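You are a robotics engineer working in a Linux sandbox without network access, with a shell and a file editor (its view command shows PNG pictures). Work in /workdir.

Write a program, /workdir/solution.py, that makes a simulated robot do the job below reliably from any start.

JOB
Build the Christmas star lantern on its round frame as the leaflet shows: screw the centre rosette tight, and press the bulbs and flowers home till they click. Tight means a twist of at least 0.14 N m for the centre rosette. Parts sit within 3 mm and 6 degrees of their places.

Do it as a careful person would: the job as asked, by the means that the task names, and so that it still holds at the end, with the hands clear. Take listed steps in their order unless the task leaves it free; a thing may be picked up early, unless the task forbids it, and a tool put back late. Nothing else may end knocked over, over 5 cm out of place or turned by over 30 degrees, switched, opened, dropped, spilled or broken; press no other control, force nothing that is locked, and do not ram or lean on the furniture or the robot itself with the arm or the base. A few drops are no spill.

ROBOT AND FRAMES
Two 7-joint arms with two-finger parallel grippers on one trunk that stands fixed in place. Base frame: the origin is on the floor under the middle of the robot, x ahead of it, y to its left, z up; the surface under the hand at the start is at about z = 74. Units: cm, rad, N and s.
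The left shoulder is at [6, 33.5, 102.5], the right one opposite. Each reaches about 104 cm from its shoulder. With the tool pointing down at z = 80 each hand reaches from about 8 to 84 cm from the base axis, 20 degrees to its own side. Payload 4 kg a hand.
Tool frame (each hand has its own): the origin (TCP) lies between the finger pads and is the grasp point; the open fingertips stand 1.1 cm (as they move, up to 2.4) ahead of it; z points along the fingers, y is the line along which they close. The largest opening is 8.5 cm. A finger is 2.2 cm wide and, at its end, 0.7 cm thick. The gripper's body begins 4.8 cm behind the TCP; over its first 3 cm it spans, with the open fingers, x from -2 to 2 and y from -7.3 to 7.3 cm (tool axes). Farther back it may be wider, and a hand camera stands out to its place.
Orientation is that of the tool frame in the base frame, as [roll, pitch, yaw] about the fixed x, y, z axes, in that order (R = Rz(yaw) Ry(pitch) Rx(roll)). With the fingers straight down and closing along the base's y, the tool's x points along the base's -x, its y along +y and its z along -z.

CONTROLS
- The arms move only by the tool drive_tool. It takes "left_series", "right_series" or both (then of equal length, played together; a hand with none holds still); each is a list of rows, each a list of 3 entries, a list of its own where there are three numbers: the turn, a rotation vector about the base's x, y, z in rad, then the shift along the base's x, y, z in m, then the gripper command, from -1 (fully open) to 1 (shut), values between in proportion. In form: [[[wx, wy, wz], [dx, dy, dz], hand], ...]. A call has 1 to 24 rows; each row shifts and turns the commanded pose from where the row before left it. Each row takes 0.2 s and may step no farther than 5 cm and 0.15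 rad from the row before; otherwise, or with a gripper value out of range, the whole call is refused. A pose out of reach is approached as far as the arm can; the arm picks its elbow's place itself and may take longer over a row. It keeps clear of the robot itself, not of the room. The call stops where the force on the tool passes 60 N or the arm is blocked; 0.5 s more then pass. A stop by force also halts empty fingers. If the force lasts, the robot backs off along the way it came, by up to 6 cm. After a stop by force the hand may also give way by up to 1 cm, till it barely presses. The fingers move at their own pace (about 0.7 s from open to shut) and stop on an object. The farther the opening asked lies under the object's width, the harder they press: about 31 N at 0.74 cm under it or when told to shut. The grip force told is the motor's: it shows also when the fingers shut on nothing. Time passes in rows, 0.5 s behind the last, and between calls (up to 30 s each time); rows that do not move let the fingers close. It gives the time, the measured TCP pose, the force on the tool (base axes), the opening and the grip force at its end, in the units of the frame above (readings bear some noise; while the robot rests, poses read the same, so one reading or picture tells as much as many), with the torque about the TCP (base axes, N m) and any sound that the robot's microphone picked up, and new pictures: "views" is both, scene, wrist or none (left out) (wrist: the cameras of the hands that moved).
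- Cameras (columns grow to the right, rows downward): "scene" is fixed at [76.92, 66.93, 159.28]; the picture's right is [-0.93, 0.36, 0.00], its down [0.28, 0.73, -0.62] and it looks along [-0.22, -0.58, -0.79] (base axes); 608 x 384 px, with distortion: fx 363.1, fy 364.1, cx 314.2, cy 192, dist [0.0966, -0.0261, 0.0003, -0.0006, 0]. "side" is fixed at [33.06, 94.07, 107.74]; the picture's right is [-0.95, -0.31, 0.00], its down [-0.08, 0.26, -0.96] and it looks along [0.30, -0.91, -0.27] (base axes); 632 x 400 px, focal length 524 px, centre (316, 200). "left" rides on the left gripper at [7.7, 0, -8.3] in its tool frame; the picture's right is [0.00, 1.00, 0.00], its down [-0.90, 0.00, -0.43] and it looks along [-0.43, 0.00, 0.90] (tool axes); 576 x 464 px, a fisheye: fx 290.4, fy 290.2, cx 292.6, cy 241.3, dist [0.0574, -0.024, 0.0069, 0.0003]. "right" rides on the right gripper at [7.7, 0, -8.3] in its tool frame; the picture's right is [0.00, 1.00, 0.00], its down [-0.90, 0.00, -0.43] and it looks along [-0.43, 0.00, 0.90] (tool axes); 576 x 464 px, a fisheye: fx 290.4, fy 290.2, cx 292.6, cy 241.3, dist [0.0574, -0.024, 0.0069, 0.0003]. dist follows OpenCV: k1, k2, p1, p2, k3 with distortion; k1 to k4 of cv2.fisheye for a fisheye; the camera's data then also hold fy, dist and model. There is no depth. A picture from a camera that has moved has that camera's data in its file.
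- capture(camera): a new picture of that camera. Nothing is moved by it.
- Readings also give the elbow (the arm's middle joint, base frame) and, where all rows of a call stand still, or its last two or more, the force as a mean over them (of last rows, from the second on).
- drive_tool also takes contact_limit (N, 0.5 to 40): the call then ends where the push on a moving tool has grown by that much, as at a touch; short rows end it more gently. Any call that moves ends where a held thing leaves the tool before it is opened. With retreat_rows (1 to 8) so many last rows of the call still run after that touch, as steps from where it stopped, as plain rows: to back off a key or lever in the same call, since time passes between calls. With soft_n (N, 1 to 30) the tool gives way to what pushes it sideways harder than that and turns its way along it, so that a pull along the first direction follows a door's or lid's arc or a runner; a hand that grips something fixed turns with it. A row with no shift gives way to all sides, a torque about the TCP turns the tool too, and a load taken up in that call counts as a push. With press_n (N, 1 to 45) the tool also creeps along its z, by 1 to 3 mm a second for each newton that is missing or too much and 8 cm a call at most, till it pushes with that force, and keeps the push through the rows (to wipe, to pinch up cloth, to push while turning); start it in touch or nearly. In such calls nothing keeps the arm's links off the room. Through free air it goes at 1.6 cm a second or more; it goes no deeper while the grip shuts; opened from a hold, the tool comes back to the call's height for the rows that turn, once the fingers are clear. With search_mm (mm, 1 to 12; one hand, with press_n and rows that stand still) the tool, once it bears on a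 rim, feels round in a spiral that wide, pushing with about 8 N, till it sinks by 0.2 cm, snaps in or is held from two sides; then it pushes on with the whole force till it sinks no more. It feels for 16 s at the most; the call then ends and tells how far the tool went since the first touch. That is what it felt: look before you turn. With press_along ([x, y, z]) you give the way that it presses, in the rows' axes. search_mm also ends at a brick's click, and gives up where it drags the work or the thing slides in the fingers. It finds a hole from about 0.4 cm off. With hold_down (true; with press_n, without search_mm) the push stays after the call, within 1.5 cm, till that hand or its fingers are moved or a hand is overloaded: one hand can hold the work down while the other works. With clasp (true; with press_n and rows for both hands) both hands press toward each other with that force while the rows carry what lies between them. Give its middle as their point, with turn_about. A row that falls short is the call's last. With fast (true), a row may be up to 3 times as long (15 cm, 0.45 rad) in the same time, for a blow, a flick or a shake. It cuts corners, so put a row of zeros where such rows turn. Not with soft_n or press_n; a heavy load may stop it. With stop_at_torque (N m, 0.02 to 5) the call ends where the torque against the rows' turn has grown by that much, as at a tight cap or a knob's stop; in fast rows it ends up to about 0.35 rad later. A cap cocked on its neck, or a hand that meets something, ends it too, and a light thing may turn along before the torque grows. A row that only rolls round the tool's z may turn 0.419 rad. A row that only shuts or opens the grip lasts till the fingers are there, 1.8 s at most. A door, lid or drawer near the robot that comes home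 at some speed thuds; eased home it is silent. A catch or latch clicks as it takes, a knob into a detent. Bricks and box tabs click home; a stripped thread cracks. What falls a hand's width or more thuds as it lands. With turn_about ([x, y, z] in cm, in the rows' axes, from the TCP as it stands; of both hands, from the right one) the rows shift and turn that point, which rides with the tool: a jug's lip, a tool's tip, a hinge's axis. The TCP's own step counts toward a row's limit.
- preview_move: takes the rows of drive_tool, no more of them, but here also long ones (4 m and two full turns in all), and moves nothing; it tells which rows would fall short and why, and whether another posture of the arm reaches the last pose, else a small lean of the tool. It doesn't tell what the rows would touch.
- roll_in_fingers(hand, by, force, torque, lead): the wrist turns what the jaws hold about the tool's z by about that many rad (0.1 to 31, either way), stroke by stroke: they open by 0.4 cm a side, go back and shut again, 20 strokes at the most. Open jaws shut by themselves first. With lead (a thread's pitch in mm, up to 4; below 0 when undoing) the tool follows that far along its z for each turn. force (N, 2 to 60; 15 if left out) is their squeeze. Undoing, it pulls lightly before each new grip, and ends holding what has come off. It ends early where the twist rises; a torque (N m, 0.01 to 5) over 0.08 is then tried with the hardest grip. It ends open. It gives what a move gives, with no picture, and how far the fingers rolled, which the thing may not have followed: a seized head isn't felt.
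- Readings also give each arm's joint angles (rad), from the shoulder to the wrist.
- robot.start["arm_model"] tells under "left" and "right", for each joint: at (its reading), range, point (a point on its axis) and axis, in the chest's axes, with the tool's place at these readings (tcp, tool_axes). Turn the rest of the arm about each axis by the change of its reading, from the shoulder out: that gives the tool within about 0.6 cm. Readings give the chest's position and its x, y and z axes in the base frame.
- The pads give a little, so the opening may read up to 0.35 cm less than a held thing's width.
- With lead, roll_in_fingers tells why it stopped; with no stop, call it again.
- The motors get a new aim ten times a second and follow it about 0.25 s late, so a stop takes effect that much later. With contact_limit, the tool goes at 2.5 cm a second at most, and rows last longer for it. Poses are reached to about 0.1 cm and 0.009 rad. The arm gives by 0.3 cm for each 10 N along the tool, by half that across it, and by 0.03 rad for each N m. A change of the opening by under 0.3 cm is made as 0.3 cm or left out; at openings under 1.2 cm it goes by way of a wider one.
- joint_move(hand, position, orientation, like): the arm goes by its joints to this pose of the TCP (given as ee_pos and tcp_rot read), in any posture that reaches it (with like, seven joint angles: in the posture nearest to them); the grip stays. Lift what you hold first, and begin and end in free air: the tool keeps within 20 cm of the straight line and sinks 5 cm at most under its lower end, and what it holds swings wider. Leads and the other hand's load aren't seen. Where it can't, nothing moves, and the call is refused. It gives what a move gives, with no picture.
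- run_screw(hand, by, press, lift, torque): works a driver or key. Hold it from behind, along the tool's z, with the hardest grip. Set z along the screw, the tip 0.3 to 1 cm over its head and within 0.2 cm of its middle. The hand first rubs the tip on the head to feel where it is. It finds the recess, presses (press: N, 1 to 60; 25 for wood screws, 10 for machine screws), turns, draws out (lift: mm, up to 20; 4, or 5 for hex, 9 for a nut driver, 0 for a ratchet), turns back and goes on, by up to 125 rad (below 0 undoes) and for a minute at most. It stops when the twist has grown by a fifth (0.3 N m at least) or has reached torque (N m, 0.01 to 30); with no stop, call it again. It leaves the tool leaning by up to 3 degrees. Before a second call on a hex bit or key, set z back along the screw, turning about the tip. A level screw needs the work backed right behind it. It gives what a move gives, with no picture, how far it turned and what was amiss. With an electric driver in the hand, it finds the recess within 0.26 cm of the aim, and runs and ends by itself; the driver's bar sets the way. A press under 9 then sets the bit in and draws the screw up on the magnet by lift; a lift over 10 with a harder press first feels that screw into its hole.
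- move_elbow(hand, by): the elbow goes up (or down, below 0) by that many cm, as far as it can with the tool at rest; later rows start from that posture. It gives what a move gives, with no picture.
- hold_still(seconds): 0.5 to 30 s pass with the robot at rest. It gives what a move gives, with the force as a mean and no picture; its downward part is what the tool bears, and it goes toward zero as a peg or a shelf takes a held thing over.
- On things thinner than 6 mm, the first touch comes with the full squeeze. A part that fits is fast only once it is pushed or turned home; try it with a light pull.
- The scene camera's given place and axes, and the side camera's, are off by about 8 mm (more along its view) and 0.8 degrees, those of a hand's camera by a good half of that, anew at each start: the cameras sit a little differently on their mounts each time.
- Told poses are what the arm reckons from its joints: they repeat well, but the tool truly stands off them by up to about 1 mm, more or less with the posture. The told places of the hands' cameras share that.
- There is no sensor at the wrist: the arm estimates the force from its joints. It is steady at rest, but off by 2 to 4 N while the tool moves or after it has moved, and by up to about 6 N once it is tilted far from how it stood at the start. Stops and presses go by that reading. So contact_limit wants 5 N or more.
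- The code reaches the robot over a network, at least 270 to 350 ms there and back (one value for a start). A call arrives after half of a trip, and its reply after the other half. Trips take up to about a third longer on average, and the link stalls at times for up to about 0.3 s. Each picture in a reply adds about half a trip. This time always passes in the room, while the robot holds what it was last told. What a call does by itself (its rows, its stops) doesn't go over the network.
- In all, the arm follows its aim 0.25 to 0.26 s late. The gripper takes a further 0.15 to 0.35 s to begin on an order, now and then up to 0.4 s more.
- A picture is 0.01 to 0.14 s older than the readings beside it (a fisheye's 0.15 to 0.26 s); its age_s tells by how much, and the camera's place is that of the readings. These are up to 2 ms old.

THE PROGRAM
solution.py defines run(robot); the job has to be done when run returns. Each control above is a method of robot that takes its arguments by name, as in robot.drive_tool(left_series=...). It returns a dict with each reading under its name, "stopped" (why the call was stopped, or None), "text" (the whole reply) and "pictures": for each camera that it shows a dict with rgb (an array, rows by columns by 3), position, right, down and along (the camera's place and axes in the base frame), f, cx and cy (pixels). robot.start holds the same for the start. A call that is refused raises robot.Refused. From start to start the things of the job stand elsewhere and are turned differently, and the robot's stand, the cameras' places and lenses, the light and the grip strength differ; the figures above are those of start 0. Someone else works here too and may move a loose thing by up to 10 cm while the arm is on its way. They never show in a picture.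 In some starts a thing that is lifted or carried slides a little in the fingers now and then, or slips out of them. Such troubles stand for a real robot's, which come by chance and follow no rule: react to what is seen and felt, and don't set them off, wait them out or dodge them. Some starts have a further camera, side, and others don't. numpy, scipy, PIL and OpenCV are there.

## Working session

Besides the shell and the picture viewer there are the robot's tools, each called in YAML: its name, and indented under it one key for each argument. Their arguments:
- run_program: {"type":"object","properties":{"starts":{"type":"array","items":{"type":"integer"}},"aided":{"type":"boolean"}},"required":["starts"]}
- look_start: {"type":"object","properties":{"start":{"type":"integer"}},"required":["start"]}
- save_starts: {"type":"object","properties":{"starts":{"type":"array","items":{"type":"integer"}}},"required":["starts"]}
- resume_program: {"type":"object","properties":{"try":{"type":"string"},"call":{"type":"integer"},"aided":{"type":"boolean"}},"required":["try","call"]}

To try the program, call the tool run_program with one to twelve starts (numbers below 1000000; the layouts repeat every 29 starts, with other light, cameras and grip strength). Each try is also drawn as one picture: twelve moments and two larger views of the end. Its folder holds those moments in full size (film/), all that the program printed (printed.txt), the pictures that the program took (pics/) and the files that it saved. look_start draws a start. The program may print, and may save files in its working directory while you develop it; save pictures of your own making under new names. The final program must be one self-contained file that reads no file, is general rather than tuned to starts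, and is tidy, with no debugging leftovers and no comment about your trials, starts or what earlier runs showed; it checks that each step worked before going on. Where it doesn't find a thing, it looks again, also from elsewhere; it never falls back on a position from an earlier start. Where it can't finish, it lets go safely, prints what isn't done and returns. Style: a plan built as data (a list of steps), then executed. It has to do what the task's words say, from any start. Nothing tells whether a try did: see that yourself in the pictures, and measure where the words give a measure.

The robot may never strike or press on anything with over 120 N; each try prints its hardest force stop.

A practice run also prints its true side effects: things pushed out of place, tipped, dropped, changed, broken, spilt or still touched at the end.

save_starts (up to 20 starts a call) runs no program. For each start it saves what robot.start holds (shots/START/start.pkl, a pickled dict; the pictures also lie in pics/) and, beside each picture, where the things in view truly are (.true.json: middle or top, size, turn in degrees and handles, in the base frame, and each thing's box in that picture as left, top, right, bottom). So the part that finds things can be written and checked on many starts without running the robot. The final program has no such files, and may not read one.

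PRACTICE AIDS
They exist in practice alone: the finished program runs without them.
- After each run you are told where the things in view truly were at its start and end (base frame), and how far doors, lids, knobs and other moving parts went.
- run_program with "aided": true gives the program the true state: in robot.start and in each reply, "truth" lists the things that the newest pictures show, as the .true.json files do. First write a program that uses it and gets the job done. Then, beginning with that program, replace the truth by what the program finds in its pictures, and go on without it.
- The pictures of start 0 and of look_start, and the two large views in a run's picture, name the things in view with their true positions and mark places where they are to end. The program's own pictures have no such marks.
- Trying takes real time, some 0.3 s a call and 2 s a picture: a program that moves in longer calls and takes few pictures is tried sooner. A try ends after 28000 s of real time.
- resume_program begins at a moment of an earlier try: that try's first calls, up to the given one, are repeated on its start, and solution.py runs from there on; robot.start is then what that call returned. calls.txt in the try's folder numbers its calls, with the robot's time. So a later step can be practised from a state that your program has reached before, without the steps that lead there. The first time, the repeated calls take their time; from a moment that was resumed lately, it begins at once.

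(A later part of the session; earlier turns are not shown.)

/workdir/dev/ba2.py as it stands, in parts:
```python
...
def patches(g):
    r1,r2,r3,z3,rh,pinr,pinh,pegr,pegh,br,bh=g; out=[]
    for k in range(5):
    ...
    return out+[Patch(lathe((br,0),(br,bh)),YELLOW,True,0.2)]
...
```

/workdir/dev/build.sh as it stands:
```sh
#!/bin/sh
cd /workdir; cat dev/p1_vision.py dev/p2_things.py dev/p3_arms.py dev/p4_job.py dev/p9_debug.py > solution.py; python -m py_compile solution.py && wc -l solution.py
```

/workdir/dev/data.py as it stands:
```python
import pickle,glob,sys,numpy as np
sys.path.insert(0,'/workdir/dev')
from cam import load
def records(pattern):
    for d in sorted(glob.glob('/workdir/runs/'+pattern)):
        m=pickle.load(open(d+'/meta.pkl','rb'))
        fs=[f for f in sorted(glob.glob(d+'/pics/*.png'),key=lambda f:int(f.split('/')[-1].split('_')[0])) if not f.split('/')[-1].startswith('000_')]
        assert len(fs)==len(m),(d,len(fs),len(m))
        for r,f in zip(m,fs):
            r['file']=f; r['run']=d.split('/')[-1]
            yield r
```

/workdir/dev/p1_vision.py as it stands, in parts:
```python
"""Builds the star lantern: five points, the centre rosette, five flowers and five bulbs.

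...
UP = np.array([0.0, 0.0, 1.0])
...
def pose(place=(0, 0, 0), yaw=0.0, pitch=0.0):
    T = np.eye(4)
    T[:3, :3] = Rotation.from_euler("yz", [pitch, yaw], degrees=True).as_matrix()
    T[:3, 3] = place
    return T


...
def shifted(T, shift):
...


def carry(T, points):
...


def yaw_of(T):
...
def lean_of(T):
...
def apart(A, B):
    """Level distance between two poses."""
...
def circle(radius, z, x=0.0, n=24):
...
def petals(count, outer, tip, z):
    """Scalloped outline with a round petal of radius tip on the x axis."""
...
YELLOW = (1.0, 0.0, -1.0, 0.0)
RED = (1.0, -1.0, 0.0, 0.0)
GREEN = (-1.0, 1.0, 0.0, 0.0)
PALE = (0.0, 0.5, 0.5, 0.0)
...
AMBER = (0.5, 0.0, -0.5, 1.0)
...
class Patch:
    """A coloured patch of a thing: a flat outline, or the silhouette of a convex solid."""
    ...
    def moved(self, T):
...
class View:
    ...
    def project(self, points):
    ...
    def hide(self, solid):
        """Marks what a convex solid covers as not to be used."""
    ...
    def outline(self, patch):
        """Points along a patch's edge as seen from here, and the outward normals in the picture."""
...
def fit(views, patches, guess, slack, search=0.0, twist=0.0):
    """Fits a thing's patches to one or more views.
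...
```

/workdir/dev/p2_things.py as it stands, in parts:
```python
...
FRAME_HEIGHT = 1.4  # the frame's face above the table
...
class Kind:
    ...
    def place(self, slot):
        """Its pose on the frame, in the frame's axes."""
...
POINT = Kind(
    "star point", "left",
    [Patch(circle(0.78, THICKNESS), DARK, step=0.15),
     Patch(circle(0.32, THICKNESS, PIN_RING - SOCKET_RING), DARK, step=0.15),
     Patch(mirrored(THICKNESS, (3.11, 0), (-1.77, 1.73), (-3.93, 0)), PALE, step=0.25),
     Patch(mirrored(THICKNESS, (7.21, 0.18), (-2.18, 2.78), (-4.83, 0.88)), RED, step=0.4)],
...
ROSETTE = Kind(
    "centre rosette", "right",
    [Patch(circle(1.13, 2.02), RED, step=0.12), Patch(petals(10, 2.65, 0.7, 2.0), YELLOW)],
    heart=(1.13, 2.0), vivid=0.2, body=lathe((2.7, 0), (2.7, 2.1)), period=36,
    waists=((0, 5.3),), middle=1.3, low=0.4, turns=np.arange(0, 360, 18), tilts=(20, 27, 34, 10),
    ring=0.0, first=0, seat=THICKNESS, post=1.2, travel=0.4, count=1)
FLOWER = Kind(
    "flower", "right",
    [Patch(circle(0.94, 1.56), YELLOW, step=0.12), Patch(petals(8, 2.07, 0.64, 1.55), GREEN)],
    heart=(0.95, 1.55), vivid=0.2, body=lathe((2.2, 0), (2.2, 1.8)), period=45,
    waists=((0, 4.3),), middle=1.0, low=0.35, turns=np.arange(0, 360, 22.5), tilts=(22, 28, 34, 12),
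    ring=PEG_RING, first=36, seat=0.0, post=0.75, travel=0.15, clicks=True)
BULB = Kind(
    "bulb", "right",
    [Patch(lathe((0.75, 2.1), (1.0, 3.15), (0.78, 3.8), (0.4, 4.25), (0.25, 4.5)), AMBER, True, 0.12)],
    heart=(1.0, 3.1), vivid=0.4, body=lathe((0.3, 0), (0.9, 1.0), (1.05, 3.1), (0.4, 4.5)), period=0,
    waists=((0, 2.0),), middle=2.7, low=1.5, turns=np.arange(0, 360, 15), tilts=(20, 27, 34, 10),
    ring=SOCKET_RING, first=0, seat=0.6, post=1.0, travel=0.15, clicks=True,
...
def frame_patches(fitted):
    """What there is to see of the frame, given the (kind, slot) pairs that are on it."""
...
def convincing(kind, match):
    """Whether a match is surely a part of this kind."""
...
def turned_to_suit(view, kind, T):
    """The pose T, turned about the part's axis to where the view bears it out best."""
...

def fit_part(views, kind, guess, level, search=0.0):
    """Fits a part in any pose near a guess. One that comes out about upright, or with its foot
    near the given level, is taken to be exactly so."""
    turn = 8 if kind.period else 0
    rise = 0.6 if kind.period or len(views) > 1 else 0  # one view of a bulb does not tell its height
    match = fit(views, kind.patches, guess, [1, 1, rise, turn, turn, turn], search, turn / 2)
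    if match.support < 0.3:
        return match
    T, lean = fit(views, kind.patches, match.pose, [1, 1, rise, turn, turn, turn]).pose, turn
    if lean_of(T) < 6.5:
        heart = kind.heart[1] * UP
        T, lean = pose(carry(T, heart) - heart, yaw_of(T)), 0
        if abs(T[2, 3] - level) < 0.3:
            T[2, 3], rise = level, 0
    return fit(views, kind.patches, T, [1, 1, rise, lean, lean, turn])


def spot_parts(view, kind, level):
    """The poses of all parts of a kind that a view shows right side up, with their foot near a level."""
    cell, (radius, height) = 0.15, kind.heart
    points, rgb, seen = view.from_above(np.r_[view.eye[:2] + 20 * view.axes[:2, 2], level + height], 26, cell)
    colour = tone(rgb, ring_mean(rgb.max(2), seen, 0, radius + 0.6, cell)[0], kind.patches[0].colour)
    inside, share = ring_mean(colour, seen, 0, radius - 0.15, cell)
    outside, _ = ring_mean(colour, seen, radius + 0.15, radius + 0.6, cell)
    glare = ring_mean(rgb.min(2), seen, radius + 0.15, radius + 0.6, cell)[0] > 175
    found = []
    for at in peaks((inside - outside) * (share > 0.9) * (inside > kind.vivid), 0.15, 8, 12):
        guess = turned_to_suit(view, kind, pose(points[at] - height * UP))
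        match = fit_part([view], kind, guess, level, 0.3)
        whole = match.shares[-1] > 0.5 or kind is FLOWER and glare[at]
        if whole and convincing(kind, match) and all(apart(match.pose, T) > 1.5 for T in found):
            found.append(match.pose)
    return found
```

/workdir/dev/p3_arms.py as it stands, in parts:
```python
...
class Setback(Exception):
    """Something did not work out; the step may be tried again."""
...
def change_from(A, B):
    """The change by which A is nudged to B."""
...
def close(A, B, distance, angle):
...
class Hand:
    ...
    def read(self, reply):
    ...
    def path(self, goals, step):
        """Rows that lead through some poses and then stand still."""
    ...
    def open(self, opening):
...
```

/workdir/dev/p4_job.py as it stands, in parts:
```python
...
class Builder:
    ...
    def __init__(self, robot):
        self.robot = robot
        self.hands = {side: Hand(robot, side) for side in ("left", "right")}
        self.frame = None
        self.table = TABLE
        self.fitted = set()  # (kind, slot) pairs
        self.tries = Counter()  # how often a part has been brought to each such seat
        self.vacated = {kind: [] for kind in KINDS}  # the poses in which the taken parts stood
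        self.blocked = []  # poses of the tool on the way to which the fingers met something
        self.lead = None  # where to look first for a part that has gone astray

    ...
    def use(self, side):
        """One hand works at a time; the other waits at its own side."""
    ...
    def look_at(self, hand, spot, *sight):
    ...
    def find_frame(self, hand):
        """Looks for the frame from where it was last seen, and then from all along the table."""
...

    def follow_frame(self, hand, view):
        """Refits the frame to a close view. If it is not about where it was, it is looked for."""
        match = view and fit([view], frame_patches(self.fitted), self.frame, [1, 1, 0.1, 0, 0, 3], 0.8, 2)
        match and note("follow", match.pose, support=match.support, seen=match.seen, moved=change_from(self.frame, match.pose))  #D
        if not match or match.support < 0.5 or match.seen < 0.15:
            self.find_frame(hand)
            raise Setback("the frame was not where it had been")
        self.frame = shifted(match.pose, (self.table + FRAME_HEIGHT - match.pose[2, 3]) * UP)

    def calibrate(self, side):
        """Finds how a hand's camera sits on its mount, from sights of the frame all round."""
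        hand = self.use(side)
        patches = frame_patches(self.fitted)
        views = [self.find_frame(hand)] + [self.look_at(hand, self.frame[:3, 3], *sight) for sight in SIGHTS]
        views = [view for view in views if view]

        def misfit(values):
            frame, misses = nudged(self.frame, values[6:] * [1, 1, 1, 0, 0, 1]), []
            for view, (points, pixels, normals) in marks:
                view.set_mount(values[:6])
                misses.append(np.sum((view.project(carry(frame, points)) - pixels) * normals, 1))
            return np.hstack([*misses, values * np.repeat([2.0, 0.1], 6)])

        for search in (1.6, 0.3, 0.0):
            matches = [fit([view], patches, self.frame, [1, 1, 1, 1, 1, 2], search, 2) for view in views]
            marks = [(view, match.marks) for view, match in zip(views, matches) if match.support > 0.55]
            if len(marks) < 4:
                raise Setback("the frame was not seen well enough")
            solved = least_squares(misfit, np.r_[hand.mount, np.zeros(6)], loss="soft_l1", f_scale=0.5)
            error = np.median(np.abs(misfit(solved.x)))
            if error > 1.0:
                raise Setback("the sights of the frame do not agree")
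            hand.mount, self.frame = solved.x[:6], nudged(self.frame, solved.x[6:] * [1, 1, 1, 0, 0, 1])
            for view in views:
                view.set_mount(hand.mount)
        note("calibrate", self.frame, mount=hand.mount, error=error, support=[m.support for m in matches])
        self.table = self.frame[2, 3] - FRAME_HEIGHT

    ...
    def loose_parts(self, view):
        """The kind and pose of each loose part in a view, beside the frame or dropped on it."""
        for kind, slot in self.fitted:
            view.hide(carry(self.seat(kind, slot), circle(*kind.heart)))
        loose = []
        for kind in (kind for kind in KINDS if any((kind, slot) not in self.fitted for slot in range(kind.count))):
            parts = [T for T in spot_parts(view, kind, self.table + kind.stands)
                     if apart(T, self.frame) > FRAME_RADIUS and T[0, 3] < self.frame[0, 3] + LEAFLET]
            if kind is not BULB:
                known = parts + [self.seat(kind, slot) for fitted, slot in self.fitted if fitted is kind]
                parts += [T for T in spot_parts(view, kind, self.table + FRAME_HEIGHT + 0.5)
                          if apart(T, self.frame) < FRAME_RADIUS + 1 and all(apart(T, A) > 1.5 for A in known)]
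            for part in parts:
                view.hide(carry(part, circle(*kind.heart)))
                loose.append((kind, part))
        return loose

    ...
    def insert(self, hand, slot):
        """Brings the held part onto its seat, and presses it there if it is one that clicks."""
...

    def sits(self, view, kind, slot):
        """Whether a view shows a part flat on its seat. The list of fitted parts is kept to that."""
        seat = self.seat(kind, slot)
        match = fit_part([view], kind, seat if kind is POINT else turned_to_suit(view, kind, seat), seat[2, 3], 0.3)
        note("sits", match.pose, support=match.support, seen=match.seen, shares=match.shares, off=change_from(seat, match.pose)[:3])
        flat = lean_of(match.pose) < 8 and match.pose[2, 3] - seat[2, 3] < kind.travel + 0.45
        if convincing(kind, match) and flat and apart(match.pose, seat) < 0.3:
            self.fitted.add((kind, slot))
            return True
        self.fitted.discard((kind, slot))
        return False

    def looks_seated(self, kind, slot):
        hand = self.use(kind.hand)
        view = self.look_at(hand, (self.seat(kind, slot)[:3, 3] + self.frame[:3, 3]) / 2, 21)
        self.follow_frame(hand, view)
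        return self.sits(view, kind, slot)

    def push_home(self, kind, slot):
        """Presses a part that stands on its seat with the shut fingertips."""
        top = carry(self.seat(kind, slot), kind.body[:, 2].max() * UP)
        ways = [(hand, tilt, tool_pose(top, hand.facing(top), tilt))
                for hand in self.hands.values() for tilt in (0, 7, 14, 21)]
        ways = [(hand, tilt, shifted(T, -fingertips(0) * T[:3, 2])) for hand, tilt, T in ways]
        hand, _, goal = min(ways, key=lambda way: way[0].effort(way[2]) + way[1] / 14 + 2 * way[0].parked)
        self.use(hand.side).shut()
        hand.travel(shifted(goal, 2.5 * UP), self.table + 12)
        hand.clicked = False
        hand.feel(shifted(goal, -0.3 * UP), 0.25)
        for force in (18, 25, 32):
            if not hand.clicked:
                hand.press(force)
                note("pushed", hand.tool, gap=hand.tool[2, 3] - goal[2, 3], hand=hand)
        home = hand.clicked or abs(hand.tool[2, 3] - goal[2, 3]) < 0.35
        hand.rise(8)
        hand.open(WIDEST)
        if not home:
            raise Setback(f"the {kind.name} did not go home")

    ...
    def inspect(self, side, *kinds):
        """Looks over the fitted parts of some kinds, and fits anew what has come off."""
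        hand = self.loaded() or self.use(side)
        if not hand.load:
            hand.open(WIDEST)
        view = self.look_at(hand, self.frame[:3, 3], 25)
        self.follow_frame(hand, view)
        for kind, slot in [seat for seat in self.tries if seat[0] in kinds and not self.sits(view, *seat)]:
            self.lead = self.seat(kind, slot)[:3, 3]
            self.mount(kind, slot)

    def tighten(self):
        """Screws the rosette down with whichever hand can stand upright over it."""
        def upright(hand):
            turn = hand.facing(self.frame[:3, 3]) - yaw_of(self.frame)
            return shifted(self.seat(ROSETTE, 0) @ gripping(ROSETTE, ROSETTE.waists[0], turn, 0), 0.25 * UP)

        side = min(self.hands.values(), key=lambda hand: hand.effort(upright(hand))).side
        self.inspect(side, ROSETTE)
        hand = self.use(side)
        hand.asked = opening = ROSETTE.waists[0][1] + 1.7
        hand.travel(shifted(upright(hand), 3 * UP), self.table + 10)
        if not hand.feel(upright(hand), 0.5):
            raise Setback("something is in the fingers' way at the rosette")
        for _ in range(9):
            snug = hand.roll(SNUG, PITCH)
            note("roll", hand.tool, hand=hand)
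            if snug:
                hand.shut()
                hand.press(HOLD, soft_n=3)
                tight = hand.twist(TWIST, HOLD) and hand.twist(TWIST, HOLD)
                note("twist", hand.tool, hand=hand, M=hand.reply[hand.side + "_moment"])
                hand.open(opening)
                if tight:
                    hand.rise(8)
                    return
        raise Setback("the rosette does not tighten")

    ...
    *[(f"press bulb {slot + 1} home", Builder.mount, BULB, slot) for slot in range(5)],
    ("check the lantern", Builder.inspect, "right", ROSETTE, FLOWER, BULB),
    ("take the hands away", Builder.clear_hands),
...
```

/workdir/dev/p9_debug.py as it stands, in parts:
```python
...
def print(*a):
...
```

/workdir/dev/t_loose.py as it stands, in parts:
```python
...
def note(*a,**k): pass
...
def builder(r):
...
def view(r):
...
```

View /workdir/dev/m1.png

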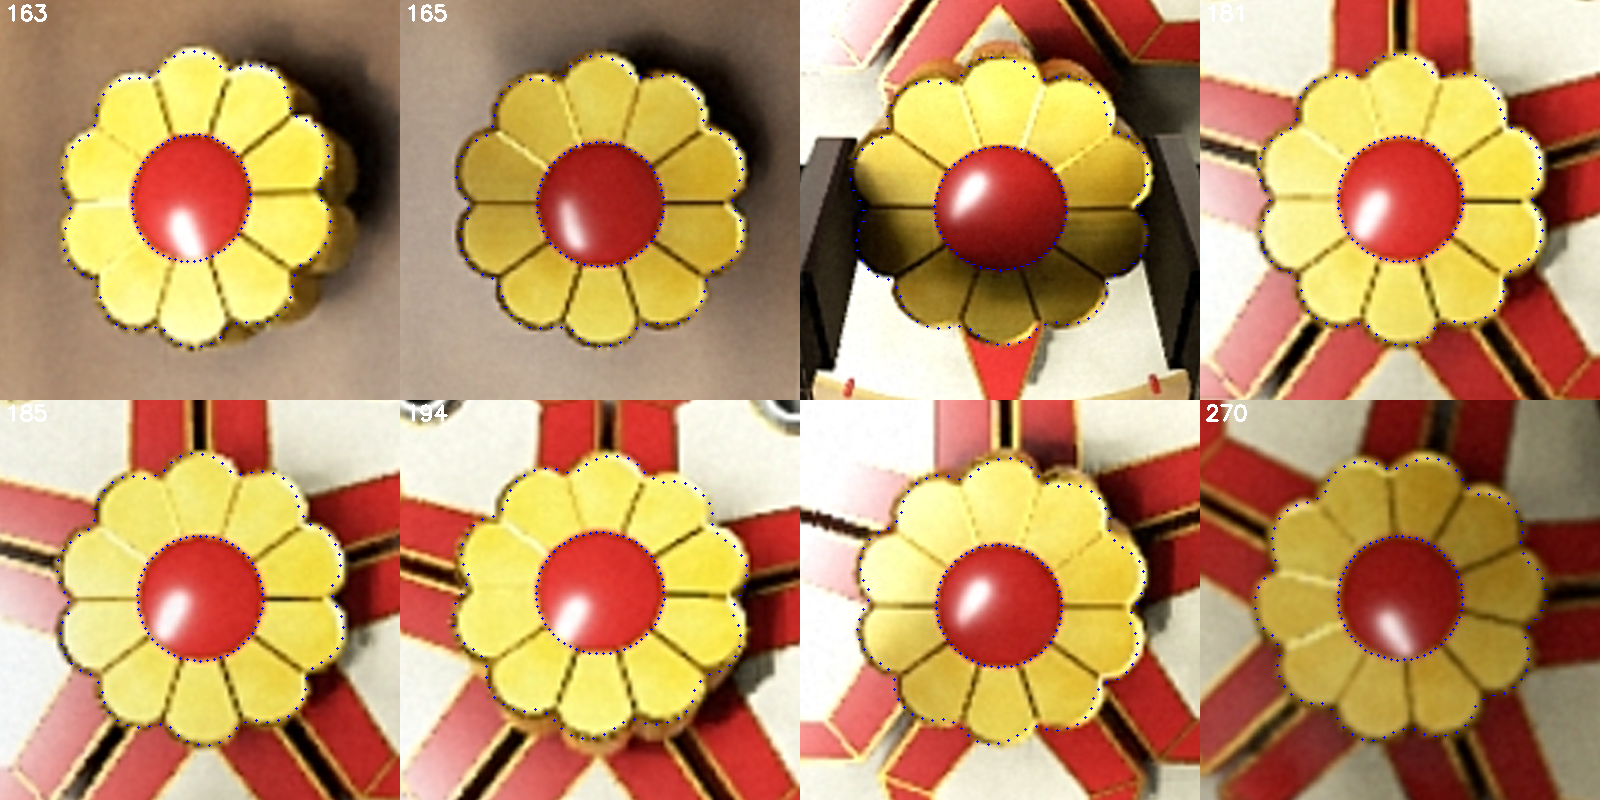

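```bash
cd /workdir; cat > dev/t_ros2.py <<'EOF'
import sys; sys.path.insert(0,'dev')
from t_loose import *
R=[]
for r in records('02[1-4]*'):
    if r['frame'] is None: continue
    f=dict.fromkeys(r['fitted'])
    if ('centre rosette',0) in f and r['kind'] is None and any(k=='flower' for k,_ in f):
        v=view(r)
        m=fit([v], frame_patches(builder(r).fitted), r['frame'], [1, 1, 0.1, 0, 0, 3], 0.8, 2)
        if m.support>0.6 and m.seen>0.5 and np.linalg.norm(v.eye[:2]-m.pose[:2,3])<14: R.append((r,v,m.pose@ROSETTE.place(0)))
print(len(R))
R=R[::max(1,len(R)//40)]
for name,col in dict(Y=YELLOW,G=(0,1,-1,0),A=AMBER,GA=(0,0.6,-0.6,0.6)).items():
  for rad in (2.62,2.68):
    k=replace(ROSETTE,patches=[ROSETTE.patches[0],Patch(petals(10,rad,0.7,2.0),col)])
    out=[]
    for r,v,T in R:
        T=turned_to_suit(v,k,T)
        a=fit([v],k.patches,T,[1,1,0,0,0,8],0.3,4)
        b=fit([v],k.patches,a.pose,[1,1,.6,0,0,8])
        c=fit([v],k.patches,b.pose,[1,1,.6,8,8,8]); c=fit([v],k.patches,c.pose,[1,1,.6,8,8,8])
        out.append([a.support,b.support,c.support,c.support-b.support,apart(a.pose,T),b.pose[2,3]-T[2,3],lean_of(c.pose)])
    out=np.array(out); print(name,rad,'mean',out.mean(0).round(2),'min',out.min(0).round(2),'max',out.max(0).round(2))
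EOF
python dev/t_ros2.py
```

```text
Traceback (most recent call last):
  File "/workdir/dev/t_ros2.py", line 4, in <module>
    for r in records('02[1-4]*'):
             ~~~~~~~^^^^^^^^^^^^
  File "/workdir/dev/data.py", line 6, in records
    m=pickle.load(open(d+'/meta.pkl','rb'))
                  ~~~~^^^^^^^^^^^^^^^^^^^^
FileNotFoundError: [Errno 2] No such file or directory: '/workdir/runs/021_start4/meta.pkl'
```

```bash
cd /workdir; for s in 6 10; do echo == $s; grep -v 'follow\|near\|crossed\|spotted' runs/024_start$s/log.txt | cut -c1-200 | head -40; done
```

```text
== 6
  [3] frame [59.05 -0.36 76.5 ] y1.8 l0.0 support=0.99
  [11] calibrate [58.83  0.1  75.54] y1.6 l0.0 mount=[-0.33 -0.    0.97 -0.53  0.    0.13] error=0.29 support=[0.99 0.98 0.98 0.97 0.98]
[11 t34 cpu2] done: set the left camera
  [15] frame [58.99  0.17 75.32] y1.7 l0.0 support=0.99
  [23] calibrate [58.81  0.13 75.44] y1.4 l0.0 mount=[-0.32  0.1  -0.11 -0.14  0.43  0.35] error=0.28 support=[0.99 0.96 0.98 0.99 0.99]
[23 t63 cpu3] done: set the right camera
  [36] shut [53.08 32.01 74.64] y3.6 l0.0 opening=4.67 width=4.7 cost=0.21 off=[ 0.04 -0.04  0.05] tilt=[ 3.57 15.   -0.  ]
  [40] held [59.37  0.11 80.07] y1.9 l0.0 support=0.84 seen=0.96 shares=[0.53 1.   0.94 0.76] moved=[ 0.06 -0.05 -0.   -0.11  0.05  0.52] opening=4.67
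  [42] held [65.37  0.31 78.1 ] y1.9 l0.0 support=0.9 seen=0.99 shares=[0.69 1.   0.97 0.89] moved=[-0.05  0.01  0.   -0.11 -0.   -0.08] opening=4.67
  [45] frame [58.84  0.1  75.56] y1.7 l0.0 support=0.97
[45 t100 cpu7] lay star point 1: the frame was not where it had been
  [49] held [59.41  0.22 79.99] y1.7 l0.0 support=0.84 seen=1. shares=[0.5  1.   0.92 0.89] moved=[-0.04  0.06 -0.   -0.28  0.28 -0.03] opening=4.67
  [51] held [65.39  0.21 78.07] y1.7 l0.0 support=0.9 seen=0.96 shares=[0.66 1.   0.98 0.81] moved=[ 0.04 -0.1  -0.    0.    0.    0.03] opening=4.67
  [54] frame [58.88  0.1  75.57] y1.7 l0.0 support=0.97
[54 t111 cpu7] lay star point 1: the frame was not where it had been
  [58] held [59.48  0.14 79.99] y1.8 l0.0 support=0.83 seen=0.95 shares=[0.5  1.   0.94 0.76] moved=[ 0.01 -0.05 -0.   -0.    0.17  0.  ] opening=4.67
  [60] held [65.42  0.28 78.23] y1.3 l0.0 support=0.92 seen=0.97 shares=[0.84 0.62 1.   0.87] moved=[-0.02  0.1  -0.    0.27  0.12  0.01] opening=4.67
  [63] frame [58.88  0.15 75.57] y1.7 l0.0 support=0.95
[63 t122 cpu8] lay star point 1: the frame was not where it had been
  [66] heard heard: thud 
  [66] stopped stopped in row 5 (left hand): the held thing left the tool; the commanded pose is now the measured one 
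[66 t126 cpu8] lay star point 1: the star point slipped from the fingers
[74 t141 cpu11] lay star point 1: the star point is no longer where it was seen
  [87] shut [55.5   2.93 76.49] y20.3 l26.8 opening=5.6 width=5.55 cost=6.2 off=[-0.03  0.01  0.01] tilt=[13.79  6.4  25.82]
  [91] held [59.59  0.08 80.01] y1.9 l0.0 support=0.74 seen=1. shares=[0.38 0.85 0.92 0.73] moved=[ 0.1  -0.05 -0.    0.05  0.09  0.4 ] opening=5.6
  [93] held [65.47  0.24 78.13] y1.3 l0.0 support=0.79 seen=1. shares=[0.31 0.77 0.98 0.83] moved=[-0.05 -0.03 -0.   -0.11 -0.12 -0.06] opening=5.6
  [95] felt [65.48  0.19 75.58] y1.9 l0.2 gap=0.01 hand=F[-0.5, -0.1, 7.0] w5.6 [ 1.7 15.1  0.1] 
  [99] sits [65.41  0.26 75.44] y2.1 l0.0 support=0.97 seen=1. shares=[0.84 1.   1.   0.99] off=[-0.01 -0.02 -0.  ]
[99 t181 cpu15] done: lay star point 1
  [111] shut [68.77 37.31 74.64] y-179.3 l0.0 opening=4.56 width=4.7 cost=1.24 off=[-0.04 -0.02  0.01] tilt=[ 0.71 15.   -0.  ]
  [115] held [62.37 12.12 80.04] y73.4 l0.0 support=0.85 seen=0.98 shares=[0.72 0.85 0.94 0.79] moved=[-0.   -0.08  0.    0.31  0.03 -0.35] opening=4.56
  [117] held [60.69  6.39 78.13] y73.4 l0.0 support=0.88 seen=0.98 shares=[0.81 1.   0.87 0.86] moved=[ 0.03 -0.01  0.   -0.11  0.03  0.06] opening=4.56
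  [119] felt [60.76  6.44 75.45] y73.4 l0.2 gap=0.02 hand=F[-1.7, -1.1, 4.7] w4.56 [-1.062e+02  1.520e+01  1.000e-01] 
  [123] sits [60.75  6.42 75.44] y73.3 l0.0 support=0.96 seen=1. shares=[0.84 0.92 1.   0.99] off=[ 0.03  0.01 -0.  ]
[123 t219 cpu19] done: lay star point 2
  [135] shut [69.31 28.75 74.64] y-176.3 l0.0 opening=4.56 width=4.7 cost=0.01 off=[-0.1  -0.01  0.02] tilt=[ 3.71 15.   -0.  ]
  [139] held [48.43  7.08 80.  ] y145.7 l0.0 support=0.69 seen=0.98 shares=[0.28 1.   0.71 0.77] moved=[ 0.07 -0.06 -0.   -0.1  -0.14 -0.16] opening=4.56
  [141] held [53.34  3.81 78.08] y145.6 l0.0 support=0.77 seen=0.98 shares=[0.72 1.   0.7  0.79] moved=[-0.03  0.02  0.    0.    0.   -0.04] opening=4.56
  [143] stopped stopped in row 12 (left hand): the force on the tool changed by as much as was asked; the commanded pose now lies on the row's line, as far along as the tool got 
  [143] felt [53.28  3.85 75.52] y145.6 l0.0 gap=0.09 hand=F[-0.8, 1.1, 2.0] w4.45 [-34.1  15.   -0.2] stopped in row 12 (left hand): the force on the tool changed by as much as was asked; the command
== 10
  [3] frame [58.61 11.73 75.63] y-0.0 l0.0 support=0.96
  [11] calibrate [58.51 11.72 75.48] y0.2 l0.0 mount=[-0.18  0.04  0.11 -0.09  0.44 -0.16] error=0.28 support=[0.96 0.96 0.98 0.98 0.97]
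[11 t35 cpu2] done: set the left camera
  [15] frame [57.98 11.73 76.51] y0.3 l0.0 support=0.96
  [23] calibrate [58.47 11.69 75.5 ] y-0.0 l0.0 mount=[ 0.31 -0.48  0.92 -0.07  0.01  0.29] error=0.4 support=[0.95 0.89 0.93 0.98 0.96]
[23 t63 cpu2] done: set the right camera
  [36] shut [51.55 41.36 74.7 ] y1.2 l0.0 opening=4.67 width=4.7 cost=0.13 off=[ 0.03  0.   -0.04] tilt=[ 1.21 15.   -0.  ]
  [40] held [59.07 11.71 80.08] y-0.3 l0.0 support=0.89 seen=0.95 shares=[0.59 0.92 0.97 0.83] moved=[ 0.04  0.15 -0.    0.12 -0.    0.  ] opening=4.67
  [42] held [65.08 11.76 78.25] y0.2 l0.0 support=0.96 seen=0.96 shares=[0.97 1.   0.94 0.87] moved=[ 0.01 -0.05 -0.   -0.   -0.   -0.02] opening=4.67
  [45] frame [58.5  11.71 75.51] y0.2 l0.0 support=0.97
[45 t100 cpu7] lay star point 1: the frame was not where it had been
  [49] held [59.05 11.68 80.06] y-0.3 l0.0 support=0.88 seen=0.96 shares=[0.69 1.   0.89 0.84] moved=[-0.01 -0.   -0.   -0.29  0.12 -0.15] opening=4.67
  [51] held [65.11 11.77 78.2 ] y0.2 l0.0 support=0.94 seen=0.96 shares=[0.91 1.   0.92 0.84] moved=[ 0.05  0.01 -0.    0.22 -0.23  0.05] opening=4.67
  [54] frame [58.53 11.71 75.58] y0.2 l0.0 support=0.95
[54 t111 cpu7] lay star point 1: the frame was not where it had been
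  [58] held [59.1 11.7 80.1] y0.0 l0.0 support=0.89 seen=0.95 shares=[0.69 0.69 0.98 0.83] moved=[-0.03  0.03 -0.   -0.22 -0.    0.09] opening=4.67
  [60] held [65.07 11.81 78.19] y-0.0 l0.0 support=0.94 seen=0.96 shares=[0.81 1.   0.97 0.86] moved=[-0.03 -0.06 -0.   -0.    0.   -0.05] opening=4.67
  [63] frame [58.51 11.71 75.52] y0.2 l0.0 support=0.96
[63 t122 cpu8] lay star point 1: the frame was not where it had been
  [67] held [59.1  11.74 80.1 ] y-0.3 l0.0 support=0.88 seen=0.96 shares=[0.69 1.   0.9  0.83] moved=[ 0.02  0.01 -0.   -0.   -0.06 -0.02] opening=4.67
  [69] held [65.14 11.86 78.21] y0.3 l0.0 support=0.91 seen=0.96 shares=[0.78 1.   0.92 0.83] moved=[-0.01  0.01 -0.   -0.11  0.11  0.01] opening=4.67
  [72] frame [58.53 11.72 75.51] y0.2 l0.0 support=1.
[72 t134 cpu8] lay star point 1: the frame was not where it had been
  [76] held [58.99 11.7  80.13] y0.5 l0.0 support=0.82 seen=0.96 shares=[0.62 0.62 0.94 0.77] moved=[-0.12 -0.01 -0.   -0.17  0.17  0.04] opening=4.56
  [78] held [65.12 11.79 78.22] y-0.1 l0.0 support=0.89 seen=0.96 shares=[0.97 0.62 0.95 0.77] moved=[-0.   -0.01 -0.   -0.   -0.06  0.07] opening=4.56
  [81] frame [58.52 11.67 75.54] y0.3 l0.0 support=0.96
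[81 t145 cpu9] lay star point 1: the frame was not where it had been
  [85] held [59.1  11.61 80.02] y0.1 l0.0 support=0.83 seen=0.96 shares=[0.69 0.54 0.94 0.77] moved=[-0.02  0.   -0.   -0.    0.23 -0.17] opening=4.56
  [87] held [65.16 11.78 78.21] y0.1 l0.0 support=0.81 seen=0.96 shares=[0.81 0.62 0.9  0.67] moved=[ 0.01 -0.03 -0.    0.    0.    0.1 ] opening=4.56
  [90] frame [58.48 11.72 75.52] y0.2 l0.0 support=0.95
[90 t156 cpu9] lay star point 1: the frame was not where it had been
  [94] stopped stopped in row 8 (left hand): the force on the tool changed by as much as was asked; the commanded pose now lies on the row's line, as far along as the tool got 
[97 t169 cpu9] done: put back what is held
[99 t173 cpu9] done: take the hands away
[99 t173 cpu9] not done: lay star point 1; lay star point 2; lay star point 3; lay star point 4; lay star point 5; check the star; set the rosette on its stud; screw the rosette tight; press flower 1 
```

```bash
cd /workdir; sed -i "s/records('02\[1-4\]\*')/records('02[2-4]*')/" dev/t_ros2.py; python dev/t_ros2.py
```

```text
Traceback (most recent call last):
  File "/workdir/dev/t_ros2.py", line 4, in <module>
    for r in records('02[2-4]*'):
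             ~~~~~~~^^^^^^^^^^^^
  File "/workdir/dev/data.py", line 6, in records
    m=pickle.load(open(d+'/meta.pkl','rb'))
                  ~~~~^^^^^^^^^^^^^^^^^^^^
FileNotFoundError: [Errno 2] No such file or directory: '/workdir/runs/023_start11/meta.pkl'
```

```bash
cd /workdir; python - <<'EOF'
s=open('dev/data.py').read()
s=s.replace("        m=pickle.load","        if not glob.glob(d+'/meta.pkl'): continue\n        m=pickle.load")
open('dev/data.py','w').write(s)
EOF
python dev/t_ros2.py
```

```text
39
Y 2.62 mean [0.62 0.65 0.68 0.03 0.04 0.24 3.33] min [ 0.46  0.48  0.51 -0.04  0.   -0.06  0.33] max [0.9  0.9  0.91 0.1  0.16 0.9  6.57]
Y 2.68 mean [0.63 0.66 0.68 0.02 0.03 0.07 3.27] min [ 0.46  0.5   0.5  -0.03  0.   -0.42  0.21] max [0.86 0.89 0.9  0.11 0.1  0.57 7.73]
G 2.62 mean [0.81 0.86 0.88 0.02 0.04 0.38 1.95] min [ 0.53  0.71  0.76 -0.03  0.    0.08  0.28] max [0.95 0.95 0.97 0.06 0.12 0.8  4.02]
G 2.68 mean [0.85 0.86 0.88 0.02 0.03 0.07 1.95] min [ 0.69  0.74  0.75 -0.03  0.01 -0.25  0.4 ] max [0.95 0.96 0.95 0.06 0.08 0.47 4.19]
A 2.62 mean [0.57 0.64 0.7  0.06 0.04 0.52 4.2 ] min [ 0.47  0.5   0.6  -0.04  0.    0.09  0.22] max [ 0.73  0.84  0.87  0.2   0.18  1.1  11.43]
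A 2.68 mean [0.61 0.67 0.71 0.04 0.03 0.39 3.64] min [ 0.5   0.51  0.6  -0.05  0.    0.08  0.33] max [ 0.78  0.91  0.9   0.2   0.14  0.81 11.31]
GA 2.62 mean [0.65 0.76 0.79 0.04 0.04 0.58 3.23] min [ 0.47  0.49  0.58 -0.03  0.    0.28  0.24] max [0.79 0.92 0.94 0.1  0.17 0.92 9.87]
GA 2.68 mean [0.74 0.78 0.8  0.02 0.03 0.34 2.8 ] min [ 0.53  0.6   0.62 -0.05  0.    0.1   0.14] max [0.99 0.95 0.97 0.1  0.12 0.66 9.16]
```

```bash
cd /workdir; python - <<'EOF'
import re
def sub(f,a,b):
    s=open(f).read(); assert s.count(a)==1,(f,a,s.count(a)); open(f,'w').write(s.replace(a,b))
sub('dev/p1_vision.py','RED = (1.0, -1.0, 0.0, 0.0)\n','GOLD = (0.0, 1.0, -1.0, 0.0)\nRED = (1.0, -1.0, 0.0, 0.0)\n')
sub('dev/p2_things.py','Patch(petals(10, 2.65, 0.7, 2.0), YELLOW)','Patch(petals(10, 2.69, 0.7, 2.0), GOLD)')
s=open('dev/p2_things.py').read()
a=s.index('def fit_part('); b=s.index('def spot_parts(')
s=s[:a]+'''def fit_part(views, kind, guess, level, search=0.0):
    """Fits a part in any pose near a guess. It is taken to be upright, and to have its foot at the
    given level, unless the views speak clearly against that."""
    turn = 8 if kind.period else 0
    rise = 0.6 if kind.period or len(views) > 1 else 0  # one view of a bulb does not tell its height
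    free = fit(views, kind.patches, guess, [1, 1, rise, turn, turn, turn], search, turn / 2)
    if free.support < 0.3:
        return free
    free = fit(views, kind.patches, free.pose, [1, 1, rise, turn, turn, turn])
    heart = kind.heart[1] * UP
    T = pose(carry(free.pose, heart) - heart, yaw_of(free.pose))
    upright = fit(views, kind.patches, T, [1, 1, rise, 0, 0, turn])
    if lean_of(free.pose) > 6.5 and free.support > upright.support + 0.1:
        return free
    drop = level - upright.pose[2, 3]
    if abs(drop) > 0.3:
        return upright
    return fit(views, kind.patches, shifted(upright.pose, drop * UP), [1, 1, 0, 0, 0, turn])


'''+s[b:]
open('dev/p2_things.py','w').write(s)

f='dev/p4_job.py'
s=open(f).read()
a=s.index('    def follow_frame('); b=s.index('    def calibrate(')
s=s[:a]+'''    def follow_frame(self, hand, view):
        """Refits the frame to a view that shows enough of it. If it is not about where it was, it is looked for."""
        match = fit([view], frame_patches(self.fitted), self.frame, [1, 1, 0.1, 0, 0, 3], 0.8, 2)
        note("follow", match.pose, support=match.support, seen=match.seen, moved=change_from(self.frame, match.pose))
        if match.seen < 0.3:
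            return
        if match.support < 0.5:
            self.find_frame(hand)
            raise Setback("the frame was not where it had been")
        self.frame = shifted(match.pose, (self.table + FRAME_HEIGHT - match.pose[2, 3]) * UP)

    def look_over(self, hand, spot, distance):
        """Looks down on a spot of the frame, and refits the frame to that view."""
        view = self.look_at(hand, spot, distance)
        if view is None:
            raise Setback("the frame is out of reach")
        self.follow_frame(hand, view)
        return view

'''+s[b:]
a=s.index('    def sits('); b=s.index('    def push_home(')
s=s[:a]+'''    def sits(self, view, kind, slot):
        """Whether a view shows a part flat on its seat. The list of fitted parts is kept to that."""
        seat = shifted(self.seat(kind, slot), kind.travel / 2 * UP)
        guess = seat if kind is POINT else turned_to_suit(view, kind, seat)
        match = fit([view], kind.patches, guess, [1, 1, 0, 0, 0, 8 * bool(kind.period)], 0.3)
        note("sits", match.pose, support=match.support, seen=match.seen, shares=match.shares, off=change_from(seat, match.pose)[:3])
        if convincing(kind, match) and close(match.pose, guess, 0.3, 5 if kind is POINT else 180):
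            self.fitted.add((kind, slot))
        else:
            self.fitted.discard((kind, slot))
        return (kind, slot) in self.fitted

    def looks_seated(self, kind, slot):
        between = (self.seat(kind, slot)[:3, 3] + self.frame[:3, 3]) / 2
        return self.sits(self.look_over(self.use(kind.hand), between, 21), kind, slot)

'''+s[b:]
open(f,'w').write(s)
sub(f,'''        view = self.look_at(hand, self.frame[:3, 3], 25)
        self.follow_frame(hand, view)
        for kind''','''        view = self.look_over(hand, self.frame[:3, 3], 25)
        for kind''')
sub(f,'Builder.inspect, "right", ROSETTE, FLOWER, BULB','Builder.inspect, "right", FLOWER, BULB')
sub(f,'''        self.inspect(side, ROSETTE)
        hand = self.use(side)
''','''        hand = self.use(side)
        if self.screwed:
            self.look_over(hand, self.frame[:3, 3], 25)
        else:
            self.inspect(side, ROSETTE)
            self.use(side)
''')
sub(f,'''        for _ in range(9):
            snug''','''        self.screwed = True
        for _ in range(9):
            snug''')
sub(f,'''        self.lead = None  # where''','''        self.screwed = False  # whether the rosette's thread may have caught
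        self.lead = None  # where''')
EOF
python dev/t_loose.py '022*' | tail -12; sh dev/build.sh
```

```text
022_start7 140 rosette [ 66.96 -33.95  74.27] 0.0
022_start8 133 FALSE bulb [ 63.7 -25.6  77.1] 11.73 0
88 views 1.7073999751697888 s each
star point 105 [-0.04 -0.06  0.08] [0.11 0.1  0.05]
flower 87 [-0.07 -0.03  0.1 ] [0.08 0.07 0.11]
bulb 216 [-0.08 -0.04  0.11] [0.09 0.07 0.03]
1346 solution.py
```

```bash
cd /workdir; cat > dev/t_x.py <<'EOF'
import sys; sys.path.insert(0,'dev')
from t_loose import *
from PIL import Image
for r in records(sys.argv[1]):
    if r['n']==int(sys.argv[2]):
        b=builder(r); v=view(r); L=b.loose_parts(v)
        im=cv2.resize(np.asarray(v.picture['rgb']),None,fx=2,fy=2,interpolation=cv2.INTER_CUBIC)
        for k,T in L:
            m=fit([view(r)],k.patches,T,[.1,.1,0,0,0,1])
            print(k.name,T[:3,3].round(2),round(lean_of(T)),round(m.support,2),m.shares.round(2))
            for p in k.patches:
                for q in v.project(v.outline(p.moved(T))[0]): cv2.circle(im,tuple(np.rint(q*2+0.5).astype(int)),1,(0,0,255),-1)
        Image.fromarray(im).save('dev/m1.png')
EOF
python dev/t_x.py 022_start8 133
```

```text
centre rosette [ 65.6  -27.28  74.63] 0 0.94 [0.91 0.97]
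flower [ 56.1  -27.13  74.63] 0 1.0 [1. 1.]
flower [ 65.63 -19.26  74.63] 0 1.0 [1. 1.]
flower [ 65.72 -11.32  74.63] 0 1.0 [1. 1.]
flower [ 56.19 -19.15  74.63] 0 1.0 [1. 1.]
flower [ 56.27 -11.19  74.63] 0 0.62 [1.   0.34]
bulb [ 75.24 -10.35  74.83] 0 0.91 [0.91]
bulb [ 75.2  -14.87  74.83] 0 0.9 [0.9]
bulb [ 75.16 -19.36  74.83] 0 1.0 [1.]
bulb [ 75.16 -23.84  74.83] 0 0.95 [0.95]
bulb [ 75.08 -28.39  74.83] 0 0.84 [0.84]
bulb [ 63.71 -25.55  74.83] 0 0.61 [0.61]
```

View /workdir/dev/m1.png

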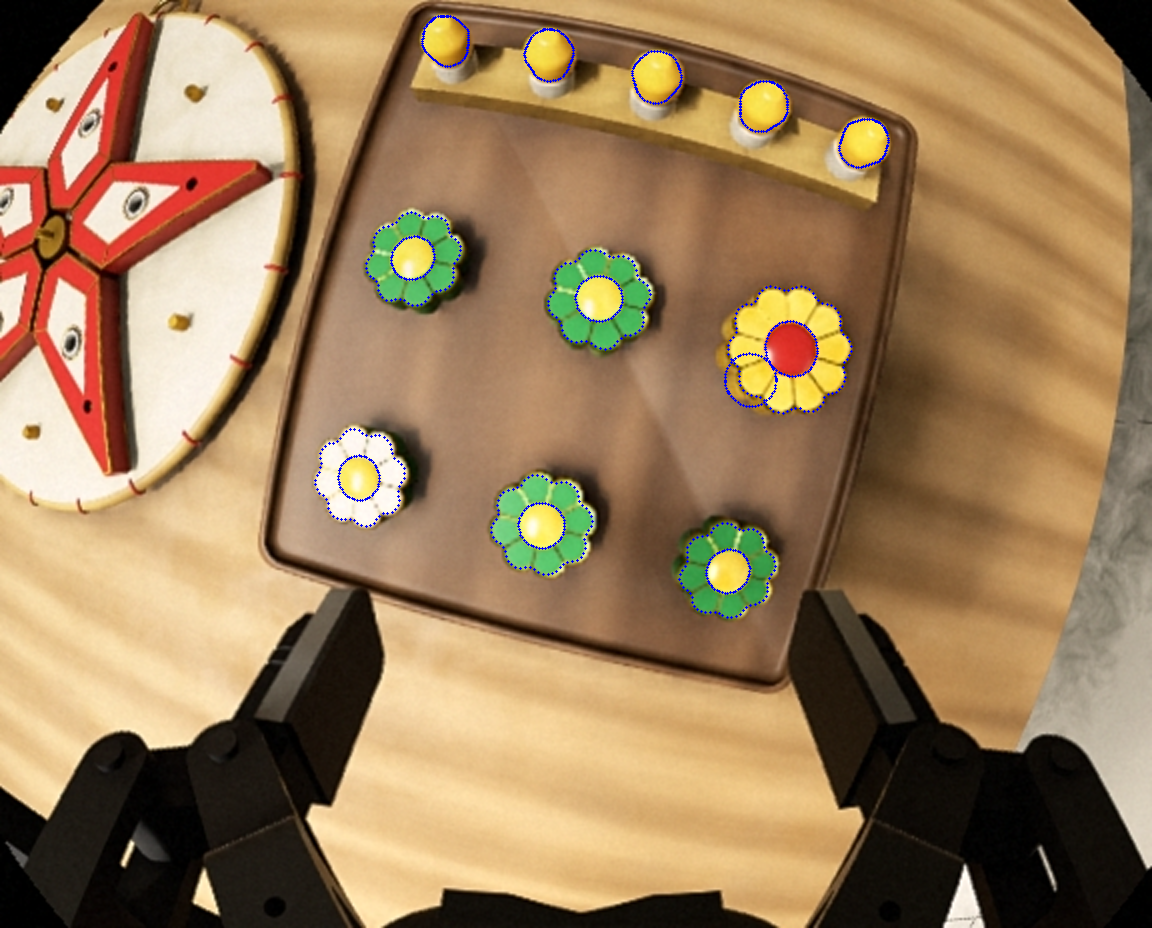

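```bash
cd /workdir; cat > dev/ed.py <<'EOF'
def sub(f,a,b):
    f='/workdir/dev/'+f+'.py'
    s=open(f).read(); assert s.count(a)==1,(f,a,s.count(a)); open(f,'w').write(s.replace(a,b))
def span(f,a,b,new):
    f='/workdir/dev/'+f+'.py'
    s=open(f).read(); assert s.count(a)==1,(f,a,s.count(a)); i=s.index(a); j=s.index(b,i+1) if b else len(s); open(f,'w').write(s[:i]+new+s[j:])
EOF
python - <<'EOF'
import sys; sys.path.insert(0,'dev')
from ed import *
sub('p4_job','''                view.hide(carry(part, circle(*kind.heart)))
                loose''','''                view.hide(carry(part, kind.body if kind is ROSETTE else circle(*kind.heart)))
                loose''')
EOF
sh dev/build.sh
```

```text
1346 solution.py
```

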